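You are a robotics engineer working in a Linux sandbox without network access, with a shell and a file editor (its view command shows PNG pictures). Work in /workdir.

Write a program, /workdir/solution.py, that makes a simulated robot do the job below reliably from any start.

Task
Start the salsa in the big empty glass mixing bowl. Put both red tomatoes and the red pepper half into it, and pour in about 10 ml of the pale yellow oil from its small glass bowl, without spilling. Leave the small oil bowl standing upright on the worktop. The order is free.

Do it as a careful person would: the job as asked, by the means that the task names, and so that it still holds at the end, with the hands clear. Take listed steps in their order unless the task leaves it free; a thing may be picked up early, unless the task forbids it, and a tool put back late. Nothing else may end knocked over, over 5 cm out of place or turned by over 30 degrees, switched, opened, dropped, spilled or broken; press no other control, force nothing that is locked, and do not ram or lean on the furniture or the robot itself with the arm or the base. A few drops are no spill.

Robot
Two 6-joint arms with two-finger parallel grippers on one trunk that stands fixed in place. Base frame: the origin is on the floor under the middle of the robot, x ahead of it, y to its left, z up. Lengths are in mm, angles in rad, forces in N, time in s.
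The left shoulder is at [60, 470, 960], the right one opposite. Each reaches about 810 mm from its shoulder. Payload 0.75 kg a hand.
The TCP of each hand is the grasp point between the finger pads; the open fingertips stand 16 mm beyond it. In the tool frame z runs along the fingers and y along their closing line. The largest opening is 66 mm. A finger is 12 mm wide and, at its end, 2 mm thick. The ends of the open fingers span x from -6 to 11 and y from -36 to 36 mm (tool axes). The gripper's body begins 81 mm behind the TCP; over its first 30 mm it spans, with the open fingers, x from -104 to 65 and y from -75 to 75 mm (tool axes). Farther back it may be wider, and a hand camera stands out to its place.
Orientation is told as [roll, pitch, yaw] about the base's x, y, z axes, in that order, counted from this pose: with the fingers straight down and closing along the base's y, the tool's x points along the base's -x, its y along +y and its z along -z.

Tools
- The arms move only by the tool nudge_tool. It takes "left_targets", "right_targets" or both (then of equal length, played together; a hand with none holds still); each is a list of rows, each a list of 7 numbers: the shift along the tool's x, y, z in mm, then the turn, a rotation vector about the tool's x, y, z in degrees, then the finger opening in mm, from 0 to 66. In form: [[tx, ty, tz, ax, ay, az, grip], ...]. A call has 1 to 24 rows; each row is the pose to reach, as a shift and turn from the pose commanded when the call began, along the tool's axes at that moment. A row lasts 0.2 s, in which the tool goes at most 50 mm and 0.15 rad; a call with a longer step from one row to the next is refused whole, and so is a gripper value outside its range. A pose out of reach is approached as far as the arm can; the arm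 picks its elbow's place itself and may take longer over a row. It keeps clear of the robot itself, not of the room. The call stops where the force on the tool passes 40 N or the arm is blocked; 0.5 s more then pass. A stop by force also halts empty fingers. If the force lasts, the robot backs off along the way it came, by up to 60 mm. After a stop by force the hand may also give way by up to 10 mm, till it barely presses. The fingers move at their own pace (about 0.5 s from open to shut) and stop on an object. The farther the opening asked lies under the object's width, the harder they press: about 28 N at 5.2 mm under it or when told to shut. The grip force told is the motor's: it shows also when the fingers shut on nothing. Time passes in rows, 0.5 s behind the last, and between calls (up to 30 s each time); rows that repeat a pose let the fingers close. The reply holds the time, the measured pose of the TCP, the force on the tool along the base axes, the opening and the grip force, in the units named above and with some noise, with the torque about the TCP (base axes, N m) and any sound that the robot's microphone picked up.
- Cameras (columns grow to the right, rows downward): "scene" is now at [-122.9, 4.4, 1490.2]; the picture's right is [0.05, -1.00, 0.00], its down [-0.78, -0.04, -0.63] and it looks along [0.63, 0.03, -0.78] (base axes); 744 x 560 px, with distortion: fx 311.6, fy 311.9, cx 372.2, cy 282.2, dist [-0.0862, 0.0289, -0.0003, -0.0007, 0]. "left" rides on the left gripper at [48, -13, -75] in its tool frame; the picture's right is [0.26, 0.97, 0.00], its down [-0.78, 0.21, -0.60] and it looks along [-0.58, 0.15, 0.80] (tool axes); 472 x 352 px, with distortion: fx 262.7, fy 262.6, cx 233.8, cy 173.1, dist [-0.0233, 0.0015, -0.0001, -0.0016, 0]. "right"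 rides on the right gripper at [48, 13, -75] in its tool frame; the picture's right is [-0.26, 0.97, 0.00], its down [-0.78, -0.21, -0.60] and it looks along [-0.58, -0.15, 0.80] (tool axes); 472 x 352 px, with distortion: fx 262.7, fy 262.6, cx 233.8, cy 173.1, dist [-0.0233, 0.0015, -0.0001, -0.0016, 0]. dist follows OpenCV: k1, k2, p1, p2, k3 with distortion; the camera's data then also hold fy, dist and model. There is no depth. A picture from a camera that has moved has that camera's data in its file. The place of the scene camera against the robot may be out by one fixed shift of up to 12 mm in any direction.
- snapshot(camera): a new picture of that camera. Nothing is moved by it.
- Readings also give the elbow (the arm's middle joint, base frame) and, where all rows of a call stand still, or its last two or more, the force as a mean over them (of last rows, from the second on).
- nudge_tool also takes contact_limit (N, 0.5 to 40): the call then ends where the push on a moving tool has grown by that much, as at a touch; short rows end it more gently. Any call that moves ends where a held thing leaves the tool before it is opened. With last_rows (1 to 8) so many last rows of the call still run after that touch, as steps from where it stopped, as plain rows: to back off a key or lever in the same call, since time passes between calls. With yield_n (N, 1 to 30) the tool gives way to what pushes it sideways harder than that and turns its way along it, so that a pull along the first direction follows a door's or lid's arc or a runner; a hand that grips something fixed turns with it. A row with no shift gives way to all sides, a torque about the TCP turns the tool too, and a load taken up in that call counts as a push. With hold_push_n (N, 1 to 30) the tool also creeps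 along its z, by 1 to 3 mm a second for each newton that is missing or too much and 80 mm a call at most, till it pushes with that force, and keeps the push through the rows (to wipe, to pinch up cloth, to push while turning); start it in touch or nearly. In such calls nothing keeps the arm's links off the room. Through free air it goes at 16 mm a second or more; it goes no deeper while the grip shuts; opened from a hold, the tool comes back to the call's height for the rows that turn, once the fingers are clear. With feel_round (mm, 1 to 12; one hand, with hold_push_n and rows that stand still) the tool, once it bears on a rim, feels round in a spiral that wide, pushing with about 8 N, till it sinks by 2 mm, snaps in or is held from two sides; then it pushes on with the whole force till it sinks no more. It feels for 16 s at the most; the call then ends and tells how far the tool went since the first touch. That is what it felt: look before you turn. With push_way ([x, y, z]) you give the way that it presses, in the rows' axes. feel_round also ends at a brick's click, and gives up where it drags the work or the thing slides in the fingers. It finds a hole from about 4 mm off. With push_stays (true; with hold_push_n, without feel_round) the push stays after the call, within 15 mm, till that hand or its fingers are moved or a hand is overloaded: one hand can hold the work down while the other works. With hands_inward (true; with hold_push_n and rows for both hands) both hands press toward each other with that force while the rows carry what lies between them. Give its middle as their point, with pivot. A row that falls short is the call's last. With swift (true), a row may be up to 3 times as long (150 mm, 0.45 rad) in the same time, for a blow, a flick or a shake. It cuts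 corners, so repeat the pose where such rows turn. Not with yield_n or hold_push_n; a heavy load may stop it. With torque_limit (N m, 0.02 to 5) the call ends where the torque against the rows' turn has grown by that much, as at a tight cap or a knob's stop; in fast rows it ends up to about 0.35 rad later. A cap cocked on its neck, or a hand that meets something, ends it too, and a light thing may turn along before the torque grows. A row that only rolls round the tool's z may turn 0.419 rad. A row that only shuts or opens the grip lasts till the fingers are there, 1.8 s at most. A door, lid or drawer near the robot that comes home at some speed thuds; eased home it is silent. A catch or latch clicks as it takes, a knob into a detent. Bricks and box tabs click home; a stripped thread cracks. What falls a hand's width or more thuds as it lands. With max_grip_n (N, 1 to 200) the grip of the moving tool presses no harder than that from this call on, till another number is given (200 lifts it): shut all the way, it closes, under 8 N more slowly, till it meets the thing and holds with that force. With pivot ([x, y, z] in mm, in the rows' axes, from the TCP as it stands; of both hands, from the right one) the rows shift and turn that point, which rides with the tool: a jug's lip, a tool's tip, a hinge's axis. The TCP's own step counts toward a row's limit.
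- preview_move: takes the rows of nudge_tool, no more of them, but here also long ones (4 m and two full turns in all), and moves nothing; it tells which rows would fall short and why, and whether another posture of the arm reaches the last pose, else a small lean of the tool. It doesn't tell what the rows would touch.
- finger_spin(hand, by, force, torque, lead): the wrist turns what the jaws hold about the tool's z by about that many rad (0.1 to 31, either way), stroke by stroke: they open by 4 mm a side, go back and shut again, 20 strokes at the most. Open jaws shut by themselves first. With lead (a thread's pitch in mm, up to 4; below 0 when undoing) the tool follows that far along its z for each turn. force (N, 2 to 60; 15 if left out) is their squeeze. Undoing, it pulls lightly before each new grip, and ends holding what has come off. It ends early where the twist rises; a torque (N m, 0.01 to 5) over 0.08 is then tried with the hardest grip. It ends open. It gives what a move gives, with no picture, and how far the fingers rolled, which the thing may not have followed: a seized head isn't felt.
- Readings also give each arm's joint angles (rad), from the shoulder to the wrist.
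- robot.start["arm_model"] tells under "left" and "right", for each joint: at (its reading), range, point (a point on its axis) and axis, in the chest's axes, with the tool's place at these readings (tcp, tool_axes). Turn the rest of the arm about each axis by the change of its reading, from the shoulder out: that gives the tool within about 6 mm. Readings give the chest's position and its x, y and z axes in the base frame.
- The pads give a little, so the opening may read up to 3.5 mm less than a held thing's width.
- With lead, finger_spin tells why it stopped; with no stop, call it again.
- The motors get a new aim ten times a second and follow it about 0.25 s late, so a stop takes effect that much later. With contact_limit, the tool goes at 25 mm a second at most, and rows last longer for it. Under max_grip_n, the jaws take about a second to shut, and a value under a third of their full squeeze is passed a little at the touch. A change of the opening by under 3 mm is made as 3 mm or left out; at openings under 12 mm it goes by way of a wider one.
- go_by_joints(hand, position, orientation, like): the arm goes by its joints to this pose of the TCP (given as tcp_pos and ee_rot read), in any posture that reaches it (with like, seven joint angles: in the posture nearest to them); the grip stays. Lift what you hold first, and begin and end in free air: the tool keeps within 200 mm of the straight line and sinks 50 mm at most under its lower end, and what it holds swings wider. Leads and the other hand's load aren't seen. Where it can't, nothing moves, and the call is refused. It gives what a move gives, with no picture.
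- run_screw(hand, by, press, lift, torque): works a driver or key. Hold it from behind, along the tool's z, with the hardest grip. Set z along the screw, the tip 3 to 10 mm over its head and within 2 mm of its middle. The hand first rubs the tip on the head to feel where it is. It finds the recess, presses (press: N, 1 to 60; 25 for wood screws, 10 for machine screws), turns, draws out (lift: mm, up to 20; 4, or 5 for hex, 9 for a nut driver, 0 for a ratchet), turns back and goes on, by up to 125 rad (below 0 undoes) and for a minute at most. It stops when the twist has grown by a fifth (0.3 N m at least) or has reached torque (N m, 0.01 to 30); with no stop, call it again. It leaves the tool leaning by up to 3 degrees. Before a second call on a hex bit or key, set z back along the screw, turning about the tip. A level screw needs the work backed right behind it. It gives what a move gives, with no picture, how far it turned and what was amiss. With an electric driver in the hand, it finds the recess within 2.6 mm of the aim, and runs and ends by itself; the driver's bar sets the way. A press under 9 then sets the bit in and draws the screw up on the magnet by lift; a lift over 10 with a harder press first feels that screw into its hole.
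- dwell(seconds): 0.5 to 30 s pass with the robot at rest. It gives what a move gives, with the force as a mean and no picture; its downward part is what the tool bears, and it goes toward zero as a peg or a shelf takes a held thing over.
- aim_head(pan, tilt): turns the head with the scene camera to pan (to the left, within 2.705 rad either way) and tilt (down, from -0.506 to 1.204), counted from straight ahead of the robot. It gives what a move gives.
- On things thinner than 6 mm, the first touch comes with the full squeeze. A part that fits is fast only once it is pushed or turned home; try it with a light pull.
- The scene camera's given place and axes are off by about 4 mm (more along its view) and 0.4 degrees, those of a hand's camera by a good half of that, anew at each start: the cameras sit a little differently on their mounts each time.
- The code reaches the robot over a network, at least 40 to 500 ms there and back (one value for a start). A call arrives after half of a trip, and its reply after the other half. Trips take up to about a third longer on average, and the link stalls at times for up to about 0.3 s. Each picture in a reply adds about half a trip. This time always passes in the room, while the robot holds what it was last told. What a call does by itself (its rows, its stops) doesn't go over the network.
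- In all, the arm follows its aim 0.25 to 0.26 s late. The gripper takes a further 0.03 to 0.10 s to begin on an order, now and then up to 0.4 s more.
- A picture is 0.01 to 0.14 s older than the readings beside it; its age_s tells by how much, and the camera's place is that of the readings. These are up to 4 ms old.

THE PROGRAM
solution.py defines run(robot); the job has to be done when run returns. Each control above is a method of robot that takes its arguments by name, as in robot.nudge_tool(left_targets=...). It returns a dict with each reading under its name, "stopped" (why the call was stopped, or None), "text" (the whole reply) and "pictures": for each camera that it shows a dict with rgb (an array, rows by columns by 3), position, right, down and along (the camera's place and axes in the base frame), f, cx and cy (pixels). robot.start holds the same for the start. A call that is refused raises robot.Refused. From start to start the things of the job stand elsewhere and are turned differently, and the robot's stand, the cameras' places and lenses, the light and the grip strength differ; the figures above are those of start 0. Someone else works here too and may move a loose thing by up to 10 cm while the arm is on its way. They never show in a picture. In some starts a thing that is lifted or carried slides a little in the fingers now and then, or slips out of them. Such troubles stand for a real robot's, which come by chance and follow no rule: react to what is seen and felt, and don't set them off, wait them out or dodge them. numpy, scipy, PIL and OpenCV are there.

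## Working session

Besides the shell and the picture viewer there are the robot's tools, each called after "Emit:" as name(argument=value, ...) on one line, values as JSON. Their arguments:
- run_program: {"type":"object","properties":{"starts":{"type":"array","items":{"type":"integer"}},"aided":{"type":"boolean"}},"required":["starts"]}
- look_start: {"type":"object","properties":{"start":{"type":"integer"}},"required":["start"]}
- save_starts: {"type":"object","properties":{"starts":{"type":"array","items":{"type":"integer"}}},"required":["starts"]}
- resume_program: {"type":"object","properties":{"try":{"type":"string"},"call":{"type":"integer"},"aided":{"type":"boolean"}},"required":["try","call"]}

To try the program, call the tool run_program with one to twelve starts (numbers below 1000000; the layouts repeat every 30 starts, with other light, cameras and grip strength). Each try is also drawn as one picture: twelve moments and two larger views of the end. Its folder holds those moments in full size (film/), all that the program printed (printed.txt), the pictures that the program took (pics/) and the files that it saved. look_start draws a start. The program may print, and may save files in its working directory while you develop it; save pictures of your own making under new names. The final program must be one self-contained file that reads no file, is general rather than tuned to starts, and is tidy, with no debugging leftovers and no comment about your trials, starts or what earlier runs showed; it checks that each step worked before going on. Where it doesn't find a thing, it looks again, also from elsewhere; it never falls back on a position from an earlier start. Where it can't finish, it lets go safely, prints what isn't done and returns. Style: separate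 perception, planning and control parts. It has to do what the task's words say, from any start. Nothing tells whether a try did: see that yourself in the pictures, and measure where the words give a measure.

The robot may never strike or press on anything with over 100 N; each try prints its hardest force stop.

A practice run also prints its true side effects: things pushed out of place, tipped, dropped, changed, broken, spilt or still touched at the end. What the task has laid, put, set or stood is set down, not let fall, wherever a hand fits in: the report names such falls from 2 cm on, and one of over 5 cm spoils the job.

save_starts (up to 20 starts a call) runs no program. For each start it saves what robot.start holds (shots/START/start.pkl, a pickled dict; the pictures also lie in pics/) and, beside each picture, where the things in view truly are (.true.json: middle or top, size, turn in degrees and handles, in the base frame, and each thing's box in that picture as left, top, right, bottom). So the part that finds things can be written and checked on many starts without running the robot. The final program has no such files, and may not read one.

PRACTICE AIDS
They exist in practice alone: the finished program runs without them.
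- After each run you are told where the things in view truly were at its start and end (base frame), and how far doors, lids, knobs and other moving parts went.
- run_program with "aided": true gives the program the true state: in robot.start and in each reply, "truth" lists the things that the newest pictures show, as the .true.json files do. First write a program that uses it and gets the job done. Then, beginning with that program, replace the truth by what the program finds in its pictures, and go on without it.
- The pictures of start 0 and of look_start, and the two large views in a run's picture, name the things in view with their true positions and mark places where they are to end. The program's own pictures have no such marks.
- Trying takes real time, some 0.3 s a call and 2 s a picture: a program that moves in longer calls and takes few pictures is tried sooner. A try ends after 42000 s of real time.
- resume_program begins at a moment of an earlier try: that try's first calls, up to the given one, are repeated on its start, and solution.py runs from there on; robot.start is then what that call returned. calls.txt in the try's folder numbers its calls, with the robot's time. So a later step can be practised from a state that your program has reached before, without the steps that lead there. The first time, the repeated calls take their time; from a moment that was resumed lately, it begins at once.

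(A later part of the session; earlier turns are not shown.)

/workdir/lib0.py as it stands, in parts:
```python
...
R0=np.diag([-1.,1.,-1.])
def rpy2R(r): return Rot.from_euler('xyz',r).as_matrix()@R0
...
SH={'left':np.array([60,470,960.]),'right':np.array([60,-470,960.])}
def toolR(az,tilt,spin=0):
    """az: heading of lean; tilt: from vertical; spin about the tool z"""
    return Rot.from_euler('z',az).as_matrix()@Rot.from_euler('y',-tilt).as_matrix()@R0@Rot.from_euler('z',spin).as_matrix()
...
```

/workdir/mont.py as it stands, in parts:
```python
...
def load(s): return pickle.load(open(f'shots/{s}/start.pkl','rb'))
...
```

View /workdir/v/m.png

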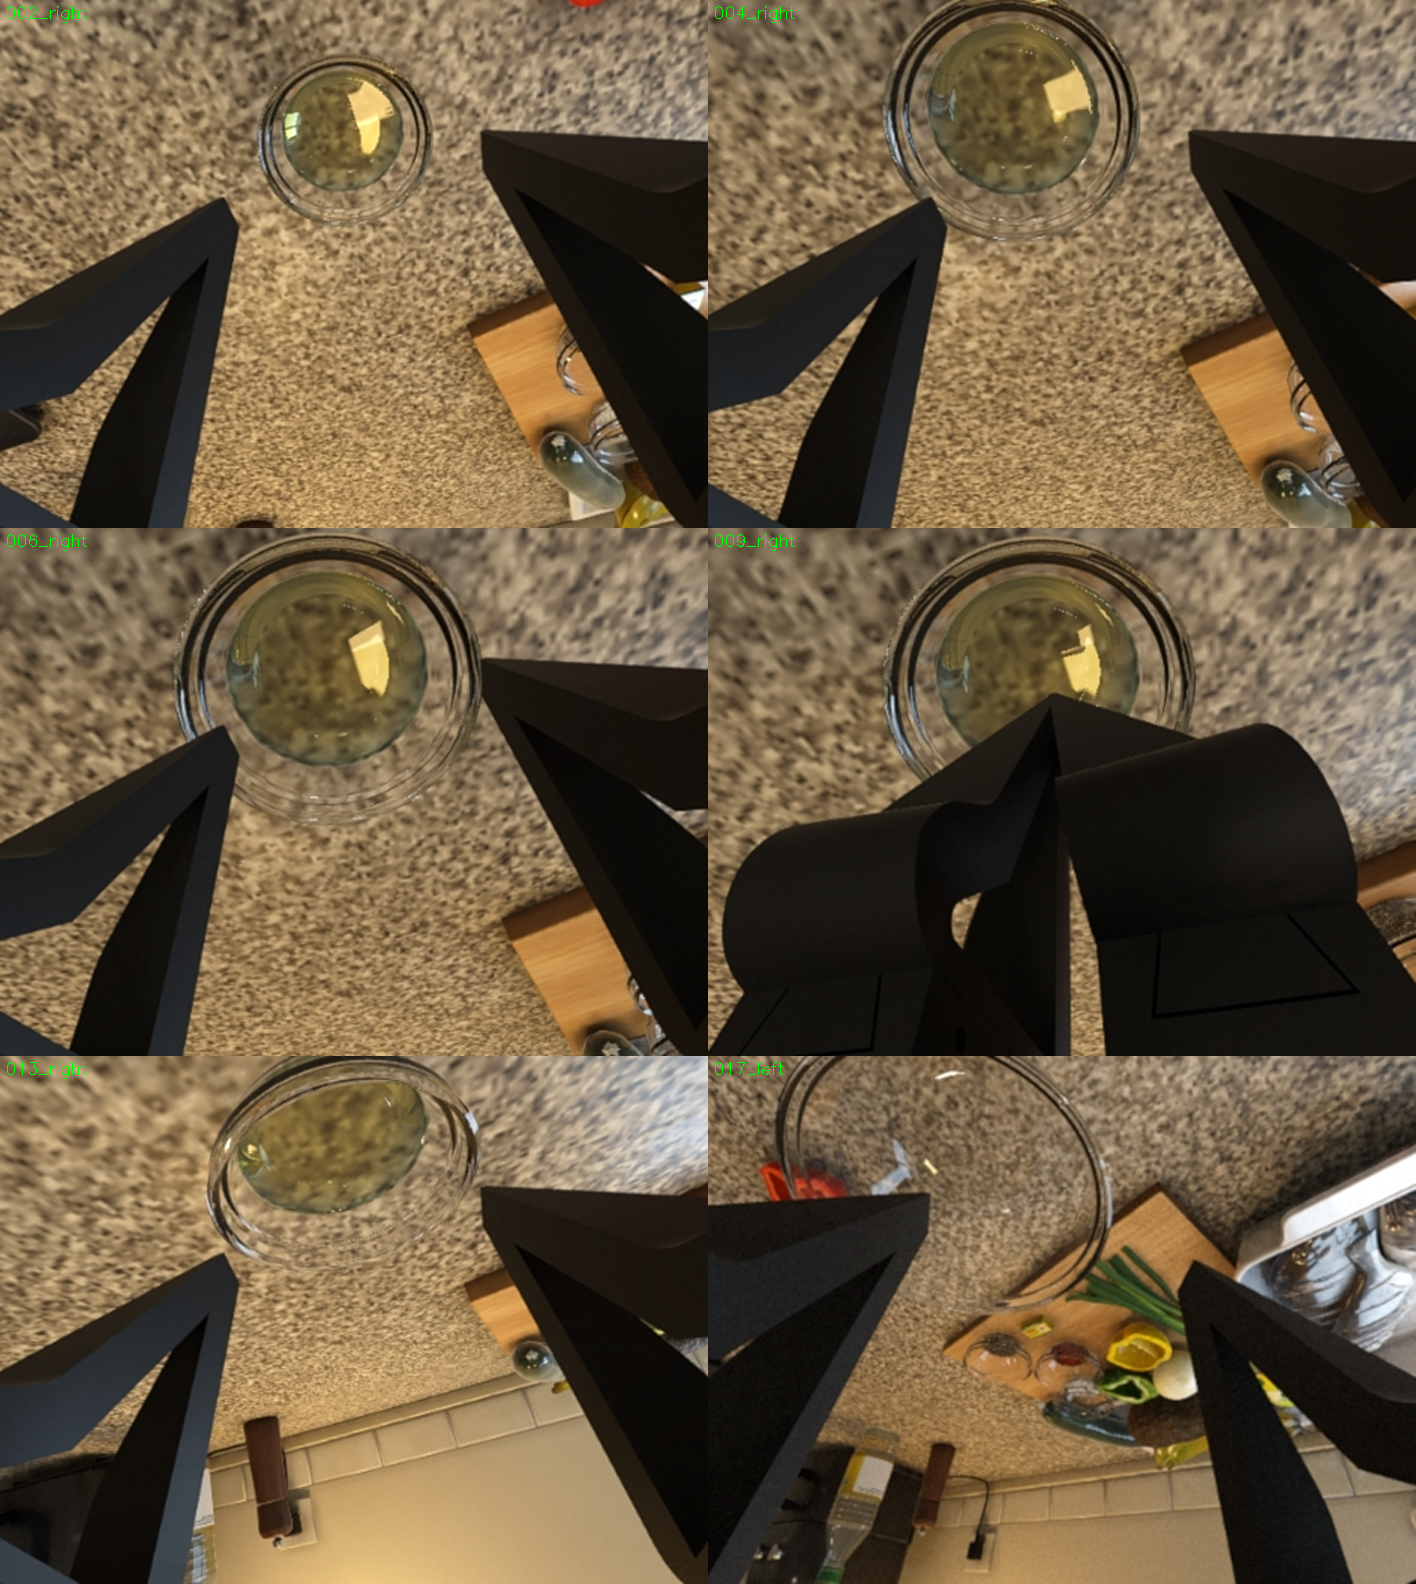

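View /workdir/v/z.png

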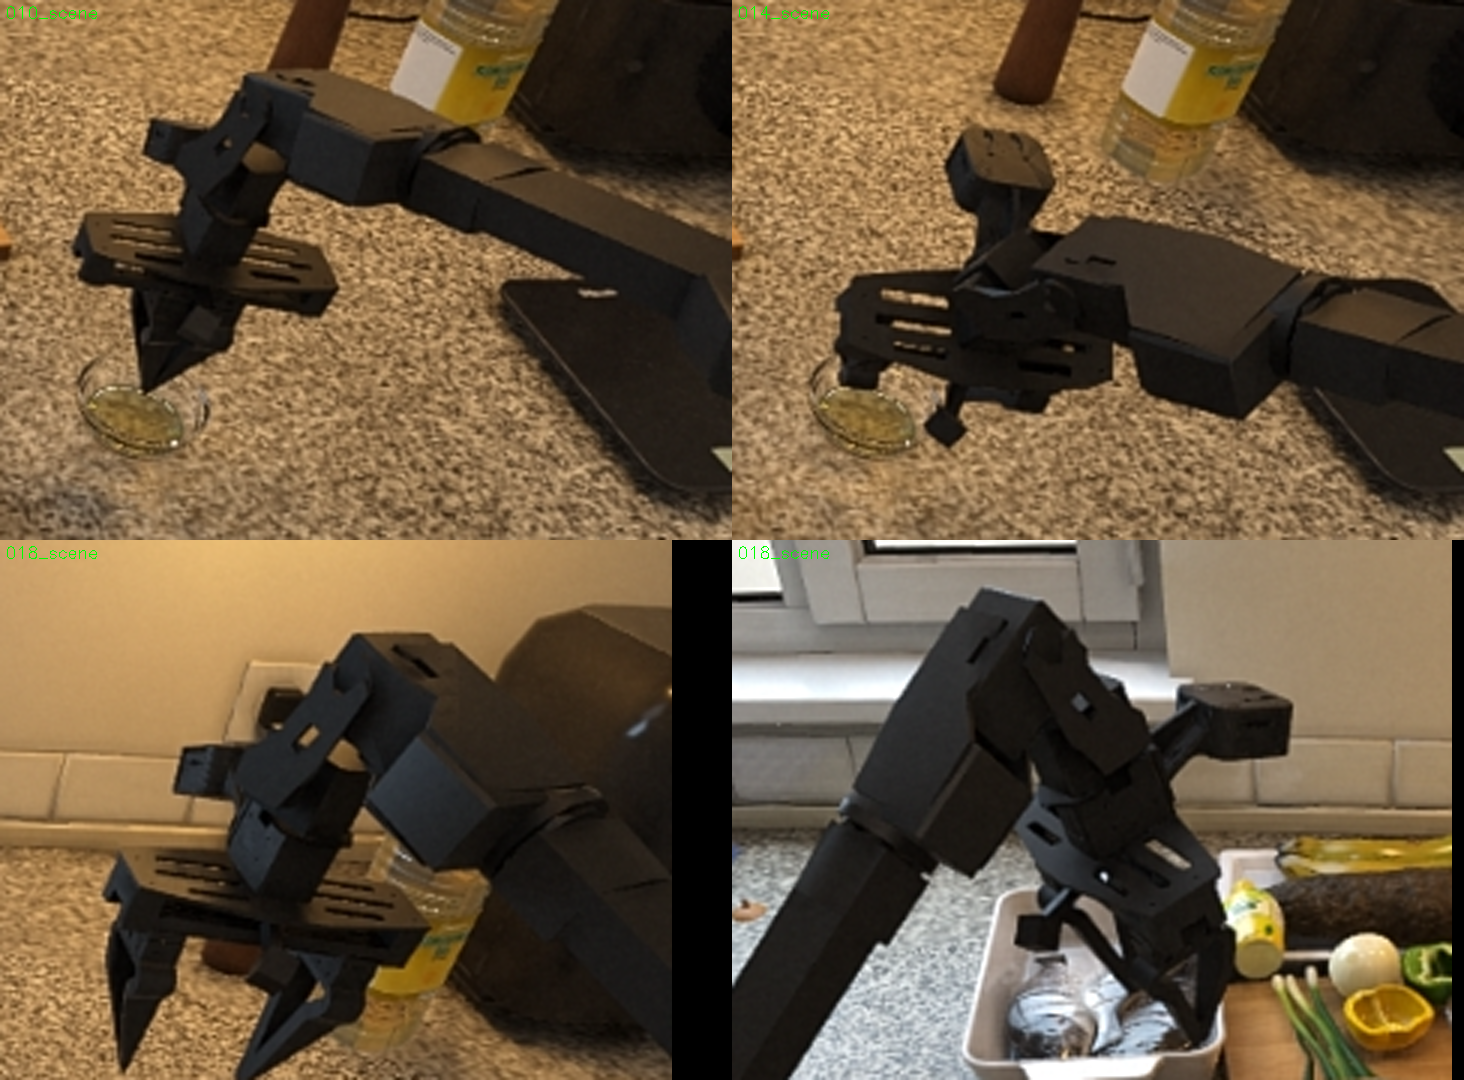

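```bash
cd /workdir; cat > vis.py <<'E'
import numpy as np, cv2
from scipy.spatial.transform import Rotation as Rot
from scipy.optimize import least_squares
TOP=900.
class View:
    def __init__(s,pic):
        s.rgb=pic['rgb']; s.p=np.array(pic['position'],float)
        A=np.column_stack([pic['right'],pic['down'],pic['along']]); u,_,vt=np.linalg.svd(A); s.R=u@vt
        s.K=np.array([[pic['f'],0,pic['cx']],[0,pic.get('fy',pic['f']),pic['cy']],[0,0,1.]])
        s.dist=np.array(pic.get('dist',np.zeros(5)),float)
        s.p0,s.R0=s.p.copy(),s.R.copy()
        s.h,s.w=s.rgb.shape[:2]
    def pix(s,c):
        z=np.maximum(c[...,2],1e-6); x=np.clip(c[...,0]/z,-2,2); y=np.clip(c[...,1]/z,-2,2)
        k1,k2,p1,p2,k3=s.dist; r2=x*x+y*y; g=1+r2*(k1+r2*(k2+r2*k3))
        return np.stack([s.K[0,0]*(x*g+2*p1*x*y+p2*(r2+2*x*x))+s.K[0,2],s.K[1,1]*(y*g+p1*(r2+2*y*y)+2*p2*x*y)+s.K[1,2]],-1)
    def project(s,P): return s.pix((np.asarray(P,float)-s.p)@s.R)
    def rays(s,uv):
        uv=np.asarray(uv,float); n=cv2.undistortPointsIter(uv.reshape(-1,1,2),s.K,s.dist,None,None,(3,30,1e-9)).reshape(uv.shape)
        d=np.concatenate([n,np.ones(uv.shape[:-1]+(1,))],-1)@s.R.T
        return d/np.linalg.norm(d,axis=-1,keepdims=True)
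    def on_plane(s,uv,z):
        d=s.rays(uv); return s.p+d*((z-s.p[2])/d[...,2:3])
    def sample(s,img,P,interp=cv2.INTER_LINEAR):
        uv=s.project(P).astype(np.float32)
        return cv2.remap(img,uv[...,0],uv[...,1],interp,borderMode=cv2.BORDER_CONSTANT,borderValue=0)
def grid(x0,x1,y0,y1,step,z):
    X,Y=np.meshgrid(np.arange(x0,x1,step),np.arange(y0,y1,step),indexing='ij')
    return np.stack([X,Y,np.full_like(X,z,dtype=float)],-1)
def blur(a,s): return cv2.GaussianBlur(a,(0,0),s)
def grain(g,m,s1,s2):
    m=m.astype(np.float32); w=lambda a,s: blur(a*m,s)/(blur(m,s)+1e-4)
    d=w(g,s1)-w(g,s2); d=d/np.sqrt(w(d*d,3*s2)+1e-5)
    return (np.clip(d,-2.5,2.5)*m).astype(np.float32)
STEP=1.5
class Map:
    def __init__(s,v,box=(200,1100,-800,700)):
        s.box=box; s.P=grid(*box,STEP,TOP)
        g=np.log(v.rgb.astype(np.float32).mean(2)+8)
        s.valid=v.sample(np.ones_like(g),s.P)>.99
        s.img=grain(v.sample(g,s.P,cv2.INTER_CUBIC),s.valid,.5,3)
    def locate(s,v,mask=None,verbose=False):
        g=np.log(v.rgb.astype(np.float32).mean(2)+8)
        if mask is None: mask=cv2.erode((blur(g,2)>np.log(55)).astype(np.uint8),np.ones((7,7)))
        mask=mask.astype(np.float32)
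        g=blur(g,max(.5,.5*STEP*v.K[0,0]/(v.p[2]-TOP)))
        for it,(S,tol) in enumerate([(34,3.5),(6,1.5),(3,1.)]):
            m=(v.sample(mask,s.P)>.99)&(((s.P-v.p)@v.R[:,2])>0)&(np.linalg.norm(s.P-v.p,axis=-1)<2.6*(v.p[2]-TOP)+60)
            o=grain(v.sample(g,s.P),m,1.0,3)
            H=16; A=[];B=[];Q=[]
            fill=cv2.boxFilter((m&s.valid).astype(np.float32),-1,(2*H+1,2*H+1))
            for i in range(H+S,o.shape[0]-H-S,12):
                for j in range(H+S,o.shape[1]-H-S,12):
                    if fill[i,j]<.7: continue
                    c=cv2.matchTemplate(s.img[i-H-S:i+H+S+1,j-H-S:j+H+S+1],o[i-H:i+H+1,j-H:j+H+1],cv2.TM_CCORR_NORMED)
                    a,b=np.unravel_index(c.argmax(),c.shape)
                    if min(a,b)==0 or max(a,b)==2*S or c[a,b]<.3: continue
                    da=.5*(c[a-1,b]-c[a+1,b])/(c[a-1,b]-2*c[a,b]+c[a+1,b]); db=.5*(c[a,b-1]-c[a,b+1])/(c[a,b-1]-2*c[a,b]+c[a,b+1])
                    A.append(s.P[i,j]); B.append(s.P[i,j]+STEP*np.array([a+da-S,b+db-S,0])); Q.append(c[a,b])
            if len(A)<6: return None
            A=np.array(A);B=np.array(B);Q=np.array(Q)
            Hm,inl=cv2.findHomography(A[:,:2],B[:,:2],cv2.RANSAC,tol)
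            if Hm is None: return None
            inl=inl.ravel()>0
            d=(A[inl]-v.p)@v.R; Bi=B[inl]
            def res(x):
                R=Rot.from_rotvec(x[3:]).as_matrix()@v.R0; p=v.p0+x[:3]; w=d@R.T
                hit=p+w*((TOP-p[2])/w[:,2:3])
                return np.r_[((hit-Bi)[:,:2]/.5).ravel(),x[:3]/15,x[3:]/.08]
            r=least_squares(res,np.zeros(6),loss='soft_l1',x_scale=[1,1,1,.005,.005,.005])
            v.R=Rot.from_rotvec(r.x[3:]).as_matrix()@v.R0; v.p=v.p0+r.x[:3]
            rms=np.sqrt(np.mean((r.fun[:-6]*.5)**2))
            if verbose: print('  it',it,len(A),inl.sum(),'q',np.round(np.median(Q[inl]),2),'rms',round(rms,2),np.round(r.x[:3],1),np.round(np.degrees(r.x[3:]),2))
        return int(inl.sum())
E
cat > t1.py <<'E'
import pickle,sys,time
from vis import *
start,log=pickle.load(open(sys.argv[1]+'/log.pkl','rb'))
M=Map(View(start['pictures']['scene']))
cv2.imwrite('v/map.png',np.uint8(128+50*M.img)[::-1,::-1])
reps=[('start',start)]+log
for tag,rep in reps:
    for c,pic in rep.get('pictures',{}).items():
        if c=='scene': continue
        v=View(pic); t=time.time(); print(tag,c,v.p); M.locate(v,verbose=True); print('  time',round(time.time()-t,2))
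        if tag!='start':
          for th in rep['truth']:
            if th['name']=='oil bowl' and 'box' in th:
                a=np.linspace(0,2*np.pi,100); P=np.array(th['centre'])+np.c_[43.5*np.cos(a),43.5*np.sin(a),0*a+17]
                uv=v.project(P); print('  box',th['box'],np.round(np.r_[uv.min(0),uv.max(0)],1))
E
python3 t1.py runs/003_start4
```

```text
start right [ 252.6 -457.9 1234. ]
  it 0 673 316 q 0.67 rms 0.39 [  5.9 -11.3   7.8] [ 3.81 -3.01 -1.16]
  it 1 886 872 q 0.81 rms 0.31 [  4.5 -12.8   7. ] [ 4.05 -3.22 -1.16]
  it 2 887 861 q 0.83 rms 0.28 [  4.6 -12.8   7. ] [ 4.05 -3.22 -1.16]
  time 1.2
start left [ 252.9  458.8 1233.8]
  it 0 703 565 q 0.81 rms 0.4 [10.1 -0.2 -0.8] [-1.63  0.63 -1.26]
  it 1 741 718 q 0.82 rms 0.45 [10.3  0.4 -0.6] [-1.7   0.67 -1.28]
  it 2 762 724 q 0.82 rms 0.43 [10.3  0.2 -0.8] [-1.68  0.66 -1.29]
  time 1.2
 right [ 406.2 -293.2 1124.1]
  it 0 560 456 q 0.58 rms 0.73 [  8.1 -11.7   5.7] [ 5.12 -1.27 -2.41]
  it 1 549 530 q 0.81 rms 0.39 [  8.  -12.3   5.8] [ 5.24 -1.28 -2.39]
  it 2 536 512 q 0.82 rms 0.37 [  8.  -12.4   5.7] [ 5.25 -1.28 -2.39]
  time 0.9
snap right right [ 431.  -285.9 1069.3]
  it 0 319 257 q 0.52 rms 0.84 [  9.2 -11.8   4.7] [ 5.08 -1.3  -2.98]
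  it 1 314 305 q 0.81 rms 0.31 [  8.9 -12.3   5. ] [ 5.25 -1.32 -2.98]
  it 2 309 303 q 0.81 rms 0.3 [  9.  -12.3   4.9] [ 5.26 -1.33 -2.97]
  time 0.67
snap right right [ 428.3 -290.8 1038.3]
  it 0 206 163 q 0.47 rms 0.88 [  9.7 -11.5   4.6] [ 4.88 -1.32 -3.42]
  it 1 218 211 q 0.79 rms 0.28 [  9.3 -12.4   4.6] [ 5.18 -1.42 -3.39]
  it 2 207 201 q 0.8 rms 0.22 [  9.3 -12.3   4.5] [ 5.18 -1.43 -3.4 ]
  time 0.67
snap right right [ 428.2 -291.1 1036.9]
  it 0 26 26 q 0.58 rms 0.53 [13.  -8.3  5.6] [ 4.13  0.21 -3.65]
  it 1 34 34 q 0.77 rms 0.14 [  9.  -11.8   4.8] [ 5.08 -1.32 -3.28]
  it 2 36 36 q 0.84 rms 0.11 [  8.7 -12.    4.7] [ 5.12 -1.44 -3.27]
  time 0.6
snap right right [ 375.7 -291.2 1015.4]
  it 0 129 105 q 0.42 rms 1.12 [  4.9 -11.3   4.1] [ 5.38 -0.68 -2.69]
  it 1 148 139 q 0.65 rms 0.39 [  5.1 -11.2   5.9] [ 5.83 -0.45 -2.87]
  it 2 152 132 q 0.66 rms 0.27 [  5.1 -11.3   5.9] [ 5.87 -0.43 -2.86]
  time 0.68
snap left left [ 399.2  161.7 1206.5]
  it 0 681 398 q 0.58 rms 0.92 [12.6 -1.4  0.8] [-0.25  0.91 -1.45]
  it 1 474 329 q 0.59 rms 0.51 [13.2 -1.3 -0.2] [-0.31  0.89 -1.49]
  it 2 422 273 q 0.59 rms 0.38 [12.1 -2.1  0.6] [-0.23  0.88 -1.4 ]
  time 1.14
```

```bash
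cd /workdir; cat > t2.py <<'E'
import pickle,sys,time
from vis import *
start,log=pickle.load(open(sys.argv[1]+'/log.pkl','rb'))
M=Map(View(start['pictures']['scene']))
ims=[]
for tag,rep in log:
    for c,pic in rep.get('pictures',{}).items():
        if c!='right': continue
        v=View(pic); M.locate(v)
        P=grid(476-60,476+70,-303-65,-303+65,.25,937)
        ims.append(v.sample(v.rgb[:,:,::-1].copy(),P,cv2.INTER_CUBIC))
cv2.imwrite('v/m.png',np.vstack([np.hstack(ims[:2]),np.hstack([ims[2],ims[4]])]))
E
python3 t2.py runs/003_start4
```

```text
(no output)
```

View /workdir/v/m.png

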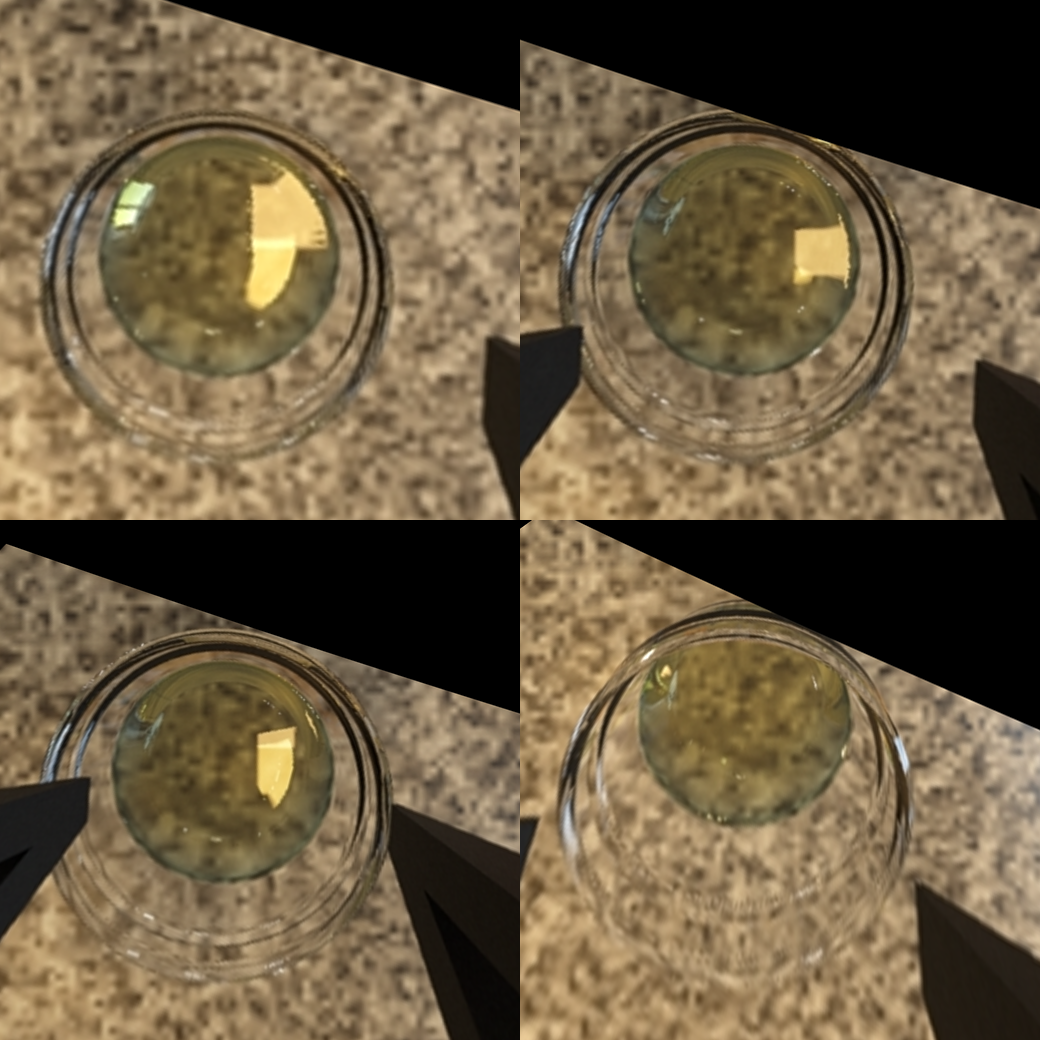

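```bash
cd /workdir; cat > ex2.py <<'E'
def run(robot):
    rng=np.random.default_rng(int(abs(robot.start['pictures']['scene']['f'])*10))
    last=robot.start
    cmd={h:(np.array(last[h+'_tcp_pos']),rpy2R(last[h+'_ee_rot'])) for h in SH}
    log=[]
    def go(tg,step=40,hold=0):
        rows={};n=1
        for h,(p,R) in tg.items():
            p0,Rc=cmd[h]; n=max(n,int(np.ceil(np.linalg.norm(p-p0)/step)),int(np.ceil(Rot.from_matrix(Rc.T@R).magnitude()/.1)))
        for h,(p,R) in tg.items():
            p0,Rc=cmd[h]; d=Rc.T@(p-p0); rv=np.degrees(Rot.from_matrix(Rc.T@R).as_rotvec())
            rows[h+'_targets']=[list(map(float,np.r_[d*min(k,n)/n,rv*min(k,n)/n,66])) for k in range(1,n+1+hold)]
            cmd[h]=(p,R)
        rep=robot.nudge_tool(**rows); log.append((dict(cmd),rep))
        if rep['stopped']: print(rep['stopped'])
        return rep
    for k in range(8):
        tg={}
        for h,sg in (('left',-1),('right',1)):
            az=sg*rng.uniform(.1,.6); r=rng.uniform(330,540); tilt=rng.uniform(0,.5)
            tg[h]=(SH[h]+[r*np.cos(az),r*np.sin(az),rng.uniform(100,140)],toolR(az,tilt,rng.uniform(-.6,.6)))
        go(tg)
        if k%3==0:
            for i in range(2): log.append((dict(cmd),robot.dwell(seconds=1.0)))
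        for i in range(6):
            s=[1,2,4,8,12,20][i]
            go({h:(cmd[h][0]+rng.normal(size=3)*s*[1,1,.5],Rot.from_rotvec(rng.normal(size=3)*s*.003).as_matrix()@cmd[h][1]) for h in SH})
        for h in SH: log.append((dict(cmd),robot.snapshot(camera=h)))
    pickle.dump((robot.start,log),open('log.pkl','wb'))
E
cat lib0.py ex2.py > solution.py
```

```text
(no output)
```

Emit:
run_program(starts=[4,1])

```text
start 4: the program ran to its end; ended at 75 s after 78 calls; force stops 0; side effects: none; picture: runs/004_start4/film.png
truly, at the start (base frame, mm): tomato middle [392.0, 236.0, 923.0]; glass mixing bowl middle [480.0, 0.0, 949.0], turned -90.0 degrees; tomato middle [542.0, 262.0, 921.0]; red pepper half middle [420.0, -161.0, 916.0], turned -75.0 degrees; oil bowl middle [476.0, -303.0, 919.0], turned 56.0 degrees; speckled worktop top [740.0, 0.0, 900.0], turned -90.0 degrees; teaspoon middle [460.0, 700.0, 907.0], turned -82.0 degrees; pastry brush middle [540.0, 720.0, 906.0], turned -75.0 degrees; kitchen scale middle [540.0, -720.0, 909.0], turned -86.0 degrees
truly, at the end (base frame, mm): tomato middle [392.0, 236.0, 923.0]; glass mixing bowl middle [480.0, 0.0, 949.0], turned -90.0 degrees; tomato middle [542.0, 262.0, 921.0]; red pepper half middle [420.0, -161.0, 916.0], turned -75.0 degrees; oil bowl middle [476.0, -303.0, 919.0], turned 56.0 degrees; speckled worktop top [740.0, 0.0, 900.0], turned -90.0 degrees; pepper bowl middle [687.0, -158.0, 937.0], turned -90.0 degrees; stock cube middle [679.0, -94.0, 923.0], turned -90.0 degrees; paprika bowl middle [746.0, -93.0, 937.0], turned -90.0 degrees; sea bream middle [762.0, 198.0, 920.0]; chopping board middle [748.0, -50.0, 909.0], turned -78.0 degrees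; sea bream middle [775.0, 290.0, 919.0]; salt bowl middle [827.0, -123.0, 937.0], turned -90.0 degrees; spring onion middle [731.0, 67.0, 923.0], turned -162.0 degrees; baking dish middle [795.0, 246.0, 931.0], turned -82.0 degrees; yellow pepper half middle [757.0, -1.0, 933.0], turned -162.0 degrees
truly, parts that move: top pan unit pan drawer slides from 0 (shut) to 475 (open) mm: 0 at the start, 0 to 0 on the way, 0 at the end

start 1: the program ran to its end; ended at 83 s after 78 calls; force stops 0; side effects: none; picture: runs/004_start1/film.png
truly, at the start (base frame, mm): tomato middle [349.0, 133.0, 923.0]; glass mixing bowl middle [377.0, -61.0, 949.0], turned 1.0 degrees; tomato middle [446.0, 254.0, 921.0]; red pepper half middle [274.0, -291.0, 916.0], turned -90.0 degrees; oil bowl middle [431.0, -250.0, 919.0], turned 101.0 degrees; speckled worktop top [690.0, -50.0, 900.0], turned -90.0 degrees; teaspoon middle [410.0, 650.0, 907.0], turned -82.0 degrees; pastry brush middle [490.0, 670.0, 906.0], turned -75.0 degrees; kitchen scale middle [490.0, -770.0, 909.0], turned -86.0 degrees; kitchen scale tare button middle [408.0, -831.0, 919.0], slid to -0.0 (shut 0.0, open 2.0)
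truly, at the end (base frame, mm): tomato middle [349.0, 133.0, 923.0]; glass mixing bowl middle [377.0, -61.0, 949.0], turned 1.0 degrees; tomato middle [446.0, 254.0, 921.0]; red pepper half middle [274.0, -291.0, 916.0], turned -90.0 degrees; oil bowl middle [431.0, -250.0, 919.0], turned 101.0 degrees; speckled worktop top [690.0, -50.0, 900.0], turned -90.0 degrees; sea bream middle [712.0, 148.0, 920.0]; pepper bowl middle [637.0, -208.0, 937.0], turned -90.0 degrees; sea bream middle [725.0, 240.0, 919.0]; baking dish middle [745.0, 196.0, 931.0], turned -82.0 degrees; stock cube middle [629.0, -144.0, 923.0], turned -90.0 degrees; spring onion middle [681.0, 17.0, 923.0], turned -162.0 degrees; spring onion middle [685.0, -6.0, 922.0], turned -159.0 degrees; top sea bream middle [787.0, 176.0, 928.0]; spring onion middle [697.0, -20.0, 922.0], turned -152.0 degrees; paprika bowl middle [696.0, -143.0, 937.0], turned -90.0 degrees
truly, parts that move: kitchen scale tare button slides from 0 (shut) to 2 (open) mm: -0 at the start, -0 to -0 on the way, -0 at the end; top pan unit pan drawer slides from 0 (shut) to 475 (open) mm: 0 at the start, 0 to 0 on the way, 0 at the end
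```

```bash
cd /workdir; cat > t3.py <<'E'
import pickle,sys
from vis import *
from lib0 import *
np.set_printoptions(suppress=True,linewidth=200,precision=2)
def fk(m,q):
    R=np.eye(3);t=np.zeros(3)
    for a,p,d in zip(m['axis'],m['point'],np.array(q)-m['at']):
        if not any(a): continue
        Ri=Rot.from_rotvec(np.array(a)/np.linalg.norm(a)*d).as_matrix(); p=np.array(p)
        t=t+R@(p-Ri@p); R=R@Ri
    return R@m['tcp']+t+[0,0,960],R@np.array(m['tool_axes']).T
def ik(m,p,R,q0):
    f=lambda q:(lambda a:np.r_[a[0]-p,200*Rot.from_matrix(a[1]@R.T).as_rotvec()])(fk(m,q))
    return least_squares(f,q0).x
for run in sys.argv[1:]:
  start,log=pickle.load(open(run+'/log.pkl','rb'))
  M=Map(View(start['pictures']['scene']))
  for h in ['right','left']:
    m=start['arm_model'][h]; qp=np.array(m['at']); I=[0,1,3,4,5,6]; n=0
    for cmd,rep in log:
        if h+'_tcp_pos' in rep:
            q=np.array(rep[h+'_joint angles']); qc=ik(m,*cmd[h],q); n+=1
            if h=='right' and n<26 and run==sys.argv[1]:
                print('dq',np.round((qc-qp)[I]*1000).astype(int),'err',np.round((q-qc)[I]*1000).astype(int),'mm',np.array(rep[h+'_tcp_pos'])-cmd[h][0],'fk',fk(m,q)[0]-rep[h+'_tcp_pos'],'F',rep[h+'_contact_force'])
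            qp=qc; last=rep
        elif h in rep['pictures']:
            v=View(rep['pictures'][h]); n_=M.locate(v); p=np.array(last[h+'_tcp_pos']); dR=v.R@v.R0.T
            Rt=rpy2R(last[h+'_ee_rot']); rv=Rot.from_matrix(dR).as_rotvec()
            print(h,n_,'q',q[I],'tcp off',v.p+dR@(p-v.p0)-p,'rot',np.degrees(rv),'tool',np.degrees(Rt.T@rv))
E
python3 t3.py runs/004_start4 runs/004_start1
```

```text
dq [ 448  259   76    2 -385 -112] err [-2 -9  8 -5  3  5] mm [-2.12 -2.91  0.9 ] fk [-0.07 -0.04 -0.28] F [-7.9, -4.4, -2.9]
dq [0 0 0 0 0 0] err [ 0 -7  6 -5  0  5] mm [-1.22 -2.21  0.1 ] fk [-0.18  0.4   0.48] F [-7.7, -3.9, -3.4]
dq [0 0 0 0 0 0] err [ 0 -7  6 -5  0  5] mm [-1.02 -2.01  0.2 ] fk [-0.38  0.2   0.38] F [-7.4, -3.8, -2.2]
dq [ 4  6 -6  4 -1  6] err [ 1 -6 10 -9  1  1] mm [-1.93 -3.08 -1.12] fk [-0.13  0.43  0.19] F [-12.2, -7.2, -7.6]
dq [ 7 -6  4 -3  0 16] err [-1  0  6 -6  2  0] mm [-0.77 -1.92 -1.9 ] fk [ 0.12 -0.33  0.19] F [-7.3, -4.7, -5.8]
dq [ 16  24 -32  -3  11  33] err [ -1 -10  15  -3  -8  -6] mm [-1.99 -2.27 -1.4 ] fk [0.29 0.08 0.32] F [-12.0, -7.8, -9.7]
dq [ 22   0 -16 -28  28  12] err [-2 -3  7 -1 -1  1] mm [-0.72 -1.87 -1.15] fk [-0.15  0.31  0.29] F [-12.8, -7.8, -9.0]
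dq [ 25 -89 101 -39 -29   5] err [ -5  27 -11   2   4  -1] mm [ 4.2   1.14 -5.25] fk [-0.07 -0.08 -0.29] F [13.9, 6.7, 7.3]
dq [-10 -77  27  44  53  38] err [  5  21  -7 -11  -7  -3] mm [ 5.02  2.25 -4.16] fk [-0.06 -0.21 -0.04] F [12.2, 7.8, 5.3]
right 429 q [ 0.52 -0.2   1.73 -0.04  1.57 -0.01] tcp off [ 4.35 -3.27  8.13] rot [ 5.53 -0.5  -2.27] tool [-4.45 -3.12  2.54]
dq [-172  183 -243   25 -119  165] err [ 5 -4  8 -7  7  0] mm [-3.76 -0.33 -1.95] fk [ 0.39 -0.22  0.43] F [-14.2, -4.3, -7.3]
dq [-1 -3  2  0  3  3] err [ 5  2  3 -7  4 -1] mm [-1.19 -0.05 -1.83] fk [-0.02  0.22 -0.02] F [-8.7, -2.8, -5.7]
dq [  0  -8  15  -1 -11  -1] err [ 5  9 -7 -7  1  2] mm [ 2.01  1.02 -1.  ] fk [-0.03  0.27 -0.22] F [8.8, 3.8, 8.1]
dq [ 20 -10  22 -17 -25  24] err [ -1  20 -10  -2   5  -3] mm [ 3.59  0.38 -3.89] fk [-0.12  0.   -0.38] F [12.8, 4.1, 8.4]
dq [ 58 -40  46 -21  11  43] err [ 0 27 -9 -6 -6  5] mm [ 6.04  1.34 -6.04] fk [ 0.18  0.07 -0.48] F [14.8, 5.8, 6.3]
dq [ 37  14 -46 -15 108  47] err [ 1 11 11 -6 -7  1] mm [ 1.38 -0.22 -8.01] fk [0.01 0.03 0.79] F [-4.4, -3.1, -9.7]
dq [-36  39 -24 -55 -89 -27] err [ 6 -3  4 -2 14  5] mm [-4.14  0.32 -1.3 ] fk [-0.   -0.22  0.58] F [-13.3, -5.5, -8.0]
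right 528 q [ 0.43 -0.05  1.52 -0.11  1.47  0.26] tcp off [ 7.06 -6.32  7.8 ] rot [ 5.44 -1.17 -1.77] tool [-4.64 -1.94  2.97]
dq [ -80 -285  366  107 -310 -758] err [  6  20  -6 -10   3  10] mm [ 2.44  1.36 -4.62] fk [ 0.22  0.01 -0.4 ] F [12.1, 4.8, 7.1]
dq [-8  3 -4  6  4 -6] err [  8  15  -2 -12  -1   5] mm [ 2.06  1.39 -5.  ] fk [ 0.1  -0.13  0.6 ] F [9.0, 4.7, 5.3]
dq [ 5  2 -2 -2 10 -3] err [ 2 13  0 -8 -9  6] mm [ 3.25  0.35 -4.47] fk [ 0.15 -0.14  0.63] F [9.1, 2.8, 2.0]
dq [17 12 -7  2 -3 24] err [ 0  1  7 -9 -4  0] mm [ 0.25 -1.97 -3.13] fk [-0.08  0.19  0.36] F [0.1, -0.4, 0.3]
dq [  5  27 -22 -23  45 -52] err [ -4 -10  12   1  -6   1] mm [-1.91 -1.59 -1.  ] fk [ 0.23 -0.16  0.28] F [-10.0, -4.9, -9.8]
dq [-59  45 -85  58 128 -97] err [  7 -10  18  -8 -15   6] mm [-2.09  0.31 -2.07] fk [ 0.23 -0.12 -0.09] F [-11.8, -2.9, -10.3]
dq [-137  -98  116   96  -66  -20] err [  7  20  -7 -10  -1   2] mm [ 3.32  1.51 -4.33] fk [ 0.38 -0.39  0.07] F [11.7, 3.3, 7.7]
right 359 q [ 0.17 -0.32  1.87  0.13  1.26 -0.66] tcp off [ 7.93 -9.71 13.95] rot [ 5.28 -2.04 -2.6 ] tool [-1.08 -4.94  3.64]
dq [ 344  542 -607 -137   28  378] err [ -2 -10  23   0  -8  -5] mm [-2.51 -2.48 -2.72] fk [ 0.04  0.16 -0.61] F [-15.2, -9.9, -10.3]
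dq [0 0 0 0 0 0] err [ 0 -3 12 -2 -5 -3] mm [-0.81 -1.18 -2.72] fk [-0.15  0.38 -0.16] F [-15.6, -9.2, -8.8]
right 169 q [ 0.5   0.25  1.17 -0.01  1.4  -0.24] tcp off [ 8.55 -6.33 10.95] rot [ 5.46 -0.42 -1.82] tool [-2.93 -3.79  3.22]
right 521 q [ 0.03 -0.16  1.76  0.13  1.32 -0.13] tcp off [ 10.14 -12.49  11.64] rot [ 4.62 -2.91 -2.98] tool [-3.38 -3.85  3.52]
right 504 q [ 0.04  0.34  1.01  0.03  1.7  -0.42] tcp off [ 12.31 -13.96  10.15] rot [ 4.58 -2.86 -1.67] tool [-2.6  -4.6   2.02]
right 644 q [0.3  0.03 1.47 0.01 1.49 0.48] tcp off [ 9.02 -8.39  8.89] rot [ 5.14 -1.79 -2.25] tool [-5.04 -1.08  2.86]
right 188 q [0.39 0.27 1.24 0.12 1.23 0.07] tcp off [ 10.33 -10.69  12.92] rot [ 5.47 -1.11 -2.55] tool [-3.62 -3.21  3.78]
left 182 q [ 0.54  0.23  1.3  -0.01  1.61 -0.16] tcp off [ 9.85 -3.11 -0.77] rot [-1.08  1.21 -0.99] tool [1.61 0.23 0.99]
left 266 q [ 0.4   0.01  1.49 -0.09  1.54 -0.14] tcp off [ 9.58 -2.87 -1.88] rot [-1.14  1.05 -0.99] tool [1.6  0.23 0.88]
left 161 q [ 0.36  0.1   1.49 -0.01  1.1   0.17] tcp off [11.87 -3.06 -1.36] rot [-0.86  0.84 -0.95] tool [1.31 0.71 0.36]
left 290 q [ 0.22 -0.33  1.94  0.14  1.02 -0.04] tcp off [11.17 -3.65 -2.08] rot [-0.92  0.61 -0.97] tool [1.36 0.47 0.29]
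left 195 q [ 0.39 -0.2   1.86  0.11  1.22 -0.07] tcp off [ 9.85 -3.8  -1.26] rot [-0.95  0.82 -0.89] tool [1.39 0.4  0.5 ]
left 328 q [ 0.2   0.14  1.39 -0.06  1.34 -0.05] tcp off [11.14 -2.97 -1.59] rot [-1.22  0.89 -1.  ] tool [1.62 0.5  0.63]
left 279 q [ 0.51 -0.22  1.75  0.02  1.39 -0.35] tcp off [ 8.86 -4.12 -1.8 ] rot [-0.72  0.99 -0.9 ] tool [1.38 0.06 0.62]
left 386 q [ 0.49  0.45  0.8  -0.06  1.9   0.47] tcp off [ 9.67 -1.95  0.5 ] rot [-1.26  1.17 -1.35] tool [1.3  1.1  1.37]
right 105 q [ 0.49  0.08  1.5   0.05  1.44 -0.59] tcp off [ 7.65 23.11 -2.29] rot [ 4.16 -0.53  0.21] tool [-1.52 -3.92  0.07]
right 315 q [ 0.09  0.3   1.17  0.11  1.36 -0.34] tcp off [11.52 17.37  0.39] rot [ 3.31 -2.08  0.49] tool [-2.22 -3.24  0.22]
right 249 q [ 0.45  0.01  1.59 -0.18  1.04 -0.06] tcp off [ 8.87 18.94  1.23] rot [ 3.75 -0.72  0.66] tool [-2.66 -2.52  1.24]
right 140 q [ 0.29  0.01  1.51  0.12  1.43 -0.4 ] tcp off [10.22 20.57 -0.72] rot [ 4.03 -1.42  0.29] tool [-2.24 -3.64  0.07]
right 528 q [ 0.21 -0.06  1.59 -0.02  1.47  0.13] tcp off [11.95 18.5  -3.07] rot [ 3.68 -1.64  0.64] tool [-3.59 -1.93 -0.13]
right 220 q [ 0.29  0.12  1.35 -0.07  1.41 -0.65] tcp off [ 9.02 20.91 -2.29] rot [ 3.77 -1.27  0.85] tool [-1.25 -3.87  0.17]
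right 390 q [ 0.13  0.4   1.09 -0.01  1.45 -0.03] tcp off [11.64 16.72 -2.27] rot [ 3.43 -1.88  0.63] tool [-3.15 -2.41  0.01]
right 129 q [ 0.44 -0.14  1.83  0.08  1.01 -0.62] tcp off [ 8.58 20.74  2.92] rot [ 3.77 -0.85 -0.12] tool [-0.91 -3.54  1.27]
left 393 q [ 0.59  0.04  1.51 -0.02  1.58  0.58] tcp off [ 4.24 10.39 -4.07] rot [-1.02 -1.28 -0.24] tool [ 1.02 -1.29  0.21]
left 308 q [ 0.24  0.28  1.28 -0.13  1.55 -0.24] tcp off [ 3.66 11.98 -4.49] rot [-0.33 -1.29 -0.49] tool [-0.3  -1.35  0.31]
left 387 q [ 0.34 -0.26  1.85 -0.07  1.18  0.19] tcp off [ 5.23 10.6  -2.42] rot [-0.37 -1.45 -0.4 ] tool [ 0.26 -1.49  0.32]
left 219 q [ 0.61 -0.1   1.71 -0.1   1.15 -0.26] tcp off [ 5.7   9.4  -1.98] rot [-0.96 -1.25 -0.45] tool [-0.25 -1.6   0.25]
left 490 q [ 0.2  -0.36  1.85  0.06  1.38  0.08] tcp off [ 5.17 11.16 -3.2 ] rot [-0.12 -1.52 -0.2 ] tool [ 0.01 -1.5   0.33]
left 420 q [ 0.17 -0.33  1.96 -0.01  1.15  0.27] tcp off [ 5.02 11.47 -2.45] rot [ 0.01 -1.54 -0.34] tool [ 0.27 -1.5   0.41]
left 327 q [ 0.36 -0.17  1.72  0.13  1.22  0.31] tcp off [ 5.19 10.14 -2.77] rot [-0.43 -1.53 -0.08] tool [ 0.46 -1.49  0.31]
left 92 q [ 0.57  0.24  1.31 -0.08  1.14 -0.08] tcp off [ 5.37  9.67 -1.03] rot [-0.75 -1.2  -0.37] tool [-0.02 -1.44  0.24]
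```

```bash
cd /workdir; cat > t4.py <<'E'
import pickle,sys
from vis import *
from lib0 import *
np.set_printoptions(suppress=True,linewidth=200,precision=2)
def jac(m,q):
    R=np.eye(3);t=np.zeros(3);ax=[];pt=[]
    for a,p,d in zip(m['axis'],m['point'],np.array(q)-m['at']):
        if not any(a): continue
        a=np.array(a)/np.linalg.norm(a); ax.append(R@a); pt.append(R@p+t+[0,0,960])
        Ri=Rot.from_rotvec(a*d).as_matrix(); p=np.array(p)
        t=t+R@(p-Ri@p); R=R@Ri
    return np.array(ax),np.array(pt)
for run in sys.argv[1:]:
  start,log=pickle.load(open(run+'/log.pkl','rb'))
  M=Map(View(start['pictures']['scene']))
  for h in ['right','left']:
    m=start['arm_model'][h]; A=[];B=[]
    for cmd,rep in [(0,start)]+log:
        if h+'_tcp_pos' in rep: q=np.array(rep[h+'_joint angles']); last=rep
        if h in rep.get('pictures',{}):
            v=View(rep['pictures'][h]); n_=M.locate(v); dR=v.R@v.R0.T
            rv=Rot.from_matrix(dR).as_rotvec(); ax,pt=jac(m,q)
            Jp=np.cross(ax,v.p0-pt).T; Jr=ax.T
            c=v.p0-[450,0,900]
            A.append(np.vstack([np.c_[Jp*.04,np.eye(3)*10,np.cross(np.eye(3),c).T*.007,c*.015,v.R0*2,np.zeros((3,3))],
                np.c_[Jr*.04,np.zeros((3,3)),np.eye(3)*.007,np.zeros(3),np.zeros((3,3)),v.R0*.004]*200])); B.append(np.r_[v.p-v.p0,rv*200])
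    A=np.array(A);B=np.array(B)
    def fit(I):
        a=A[I].reshape(-1,A.shape[2]); b=B[I].ravel(); return np.linalg.solve(a.T@a/.7**2+np.eye(a.shape[1]),a.T@b/.7**2)
    x=fit(slice(None)); print(h,'joint off deg',np.degrees(x[:6]*.04),'map',x[6:9]*10,x[9:]); print(' resid rms',np.sqrt(((A@x-B)**2).mean(0)))
    print(' seq pred', np.sqrt(np.mean([(A[k]@fit(slice(0,k))-B[k])**2 for k in range(2,len(A))],0)))
E
python3 t4.py runs/004_start4 runs/004_start1
```

```text
right joint off deg [-1.6   0.   -0.08  4.27 -3.    0.98] map [-0.6  -8.93  0.38] [-0.38  0.15  0.1   1.12 -0.2   0.88 -0.17 -0.56  0.8   0.68]
 resid rms [0.24 0.49 0.51 0.3  0.18 0.18]
 seq pred [0.76 1.17 0.9  0.41 0.31 0.19]
left joint off deg [-0.34 -0.16  0.08  1.3   0.72 -1.2 ] map [12.65 -5.33  0.73] [-0.8  -0.44 -0.24  0.43  0.01 -0.03  1.23  0.65 -0.16 -0.06]
 resid rms [0.32 0.34 0.38 0.26 0.13 0.23]
 seq pred [0.73 0.69 0.61 0.35 0.16 0.3 ]
right joint off deg [-0.45  0.01 -0.56  3.16 -1.99 -0.93] map [ 0.05  6.65 -3.18] [ 0.41  0.63 -0.21 -0.45  0.22  1.12  1.84 -0.12  0.33  0.16]
 resid rms [0.18 0.21 0.45 0.25 0.13 0.15]
 seq pred [0.57 1.28 0.93 0.48 0.16 0.26]
left joint off deg [-0.23 -0.3   0.   -0.26 -1.48 -0.45] map [-2.39  9.99 -2.3 ] [-0.3   0.93 -0.18 -0.14  0.39 -0.95  1.25 -0.08 -0.26 -0.22]
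 resid rms [0.25 0.26 0.23 0.22 0.18 0.11]
 seq pred [0.81 0.54 0.42 0.32 0.24 0.12]
```

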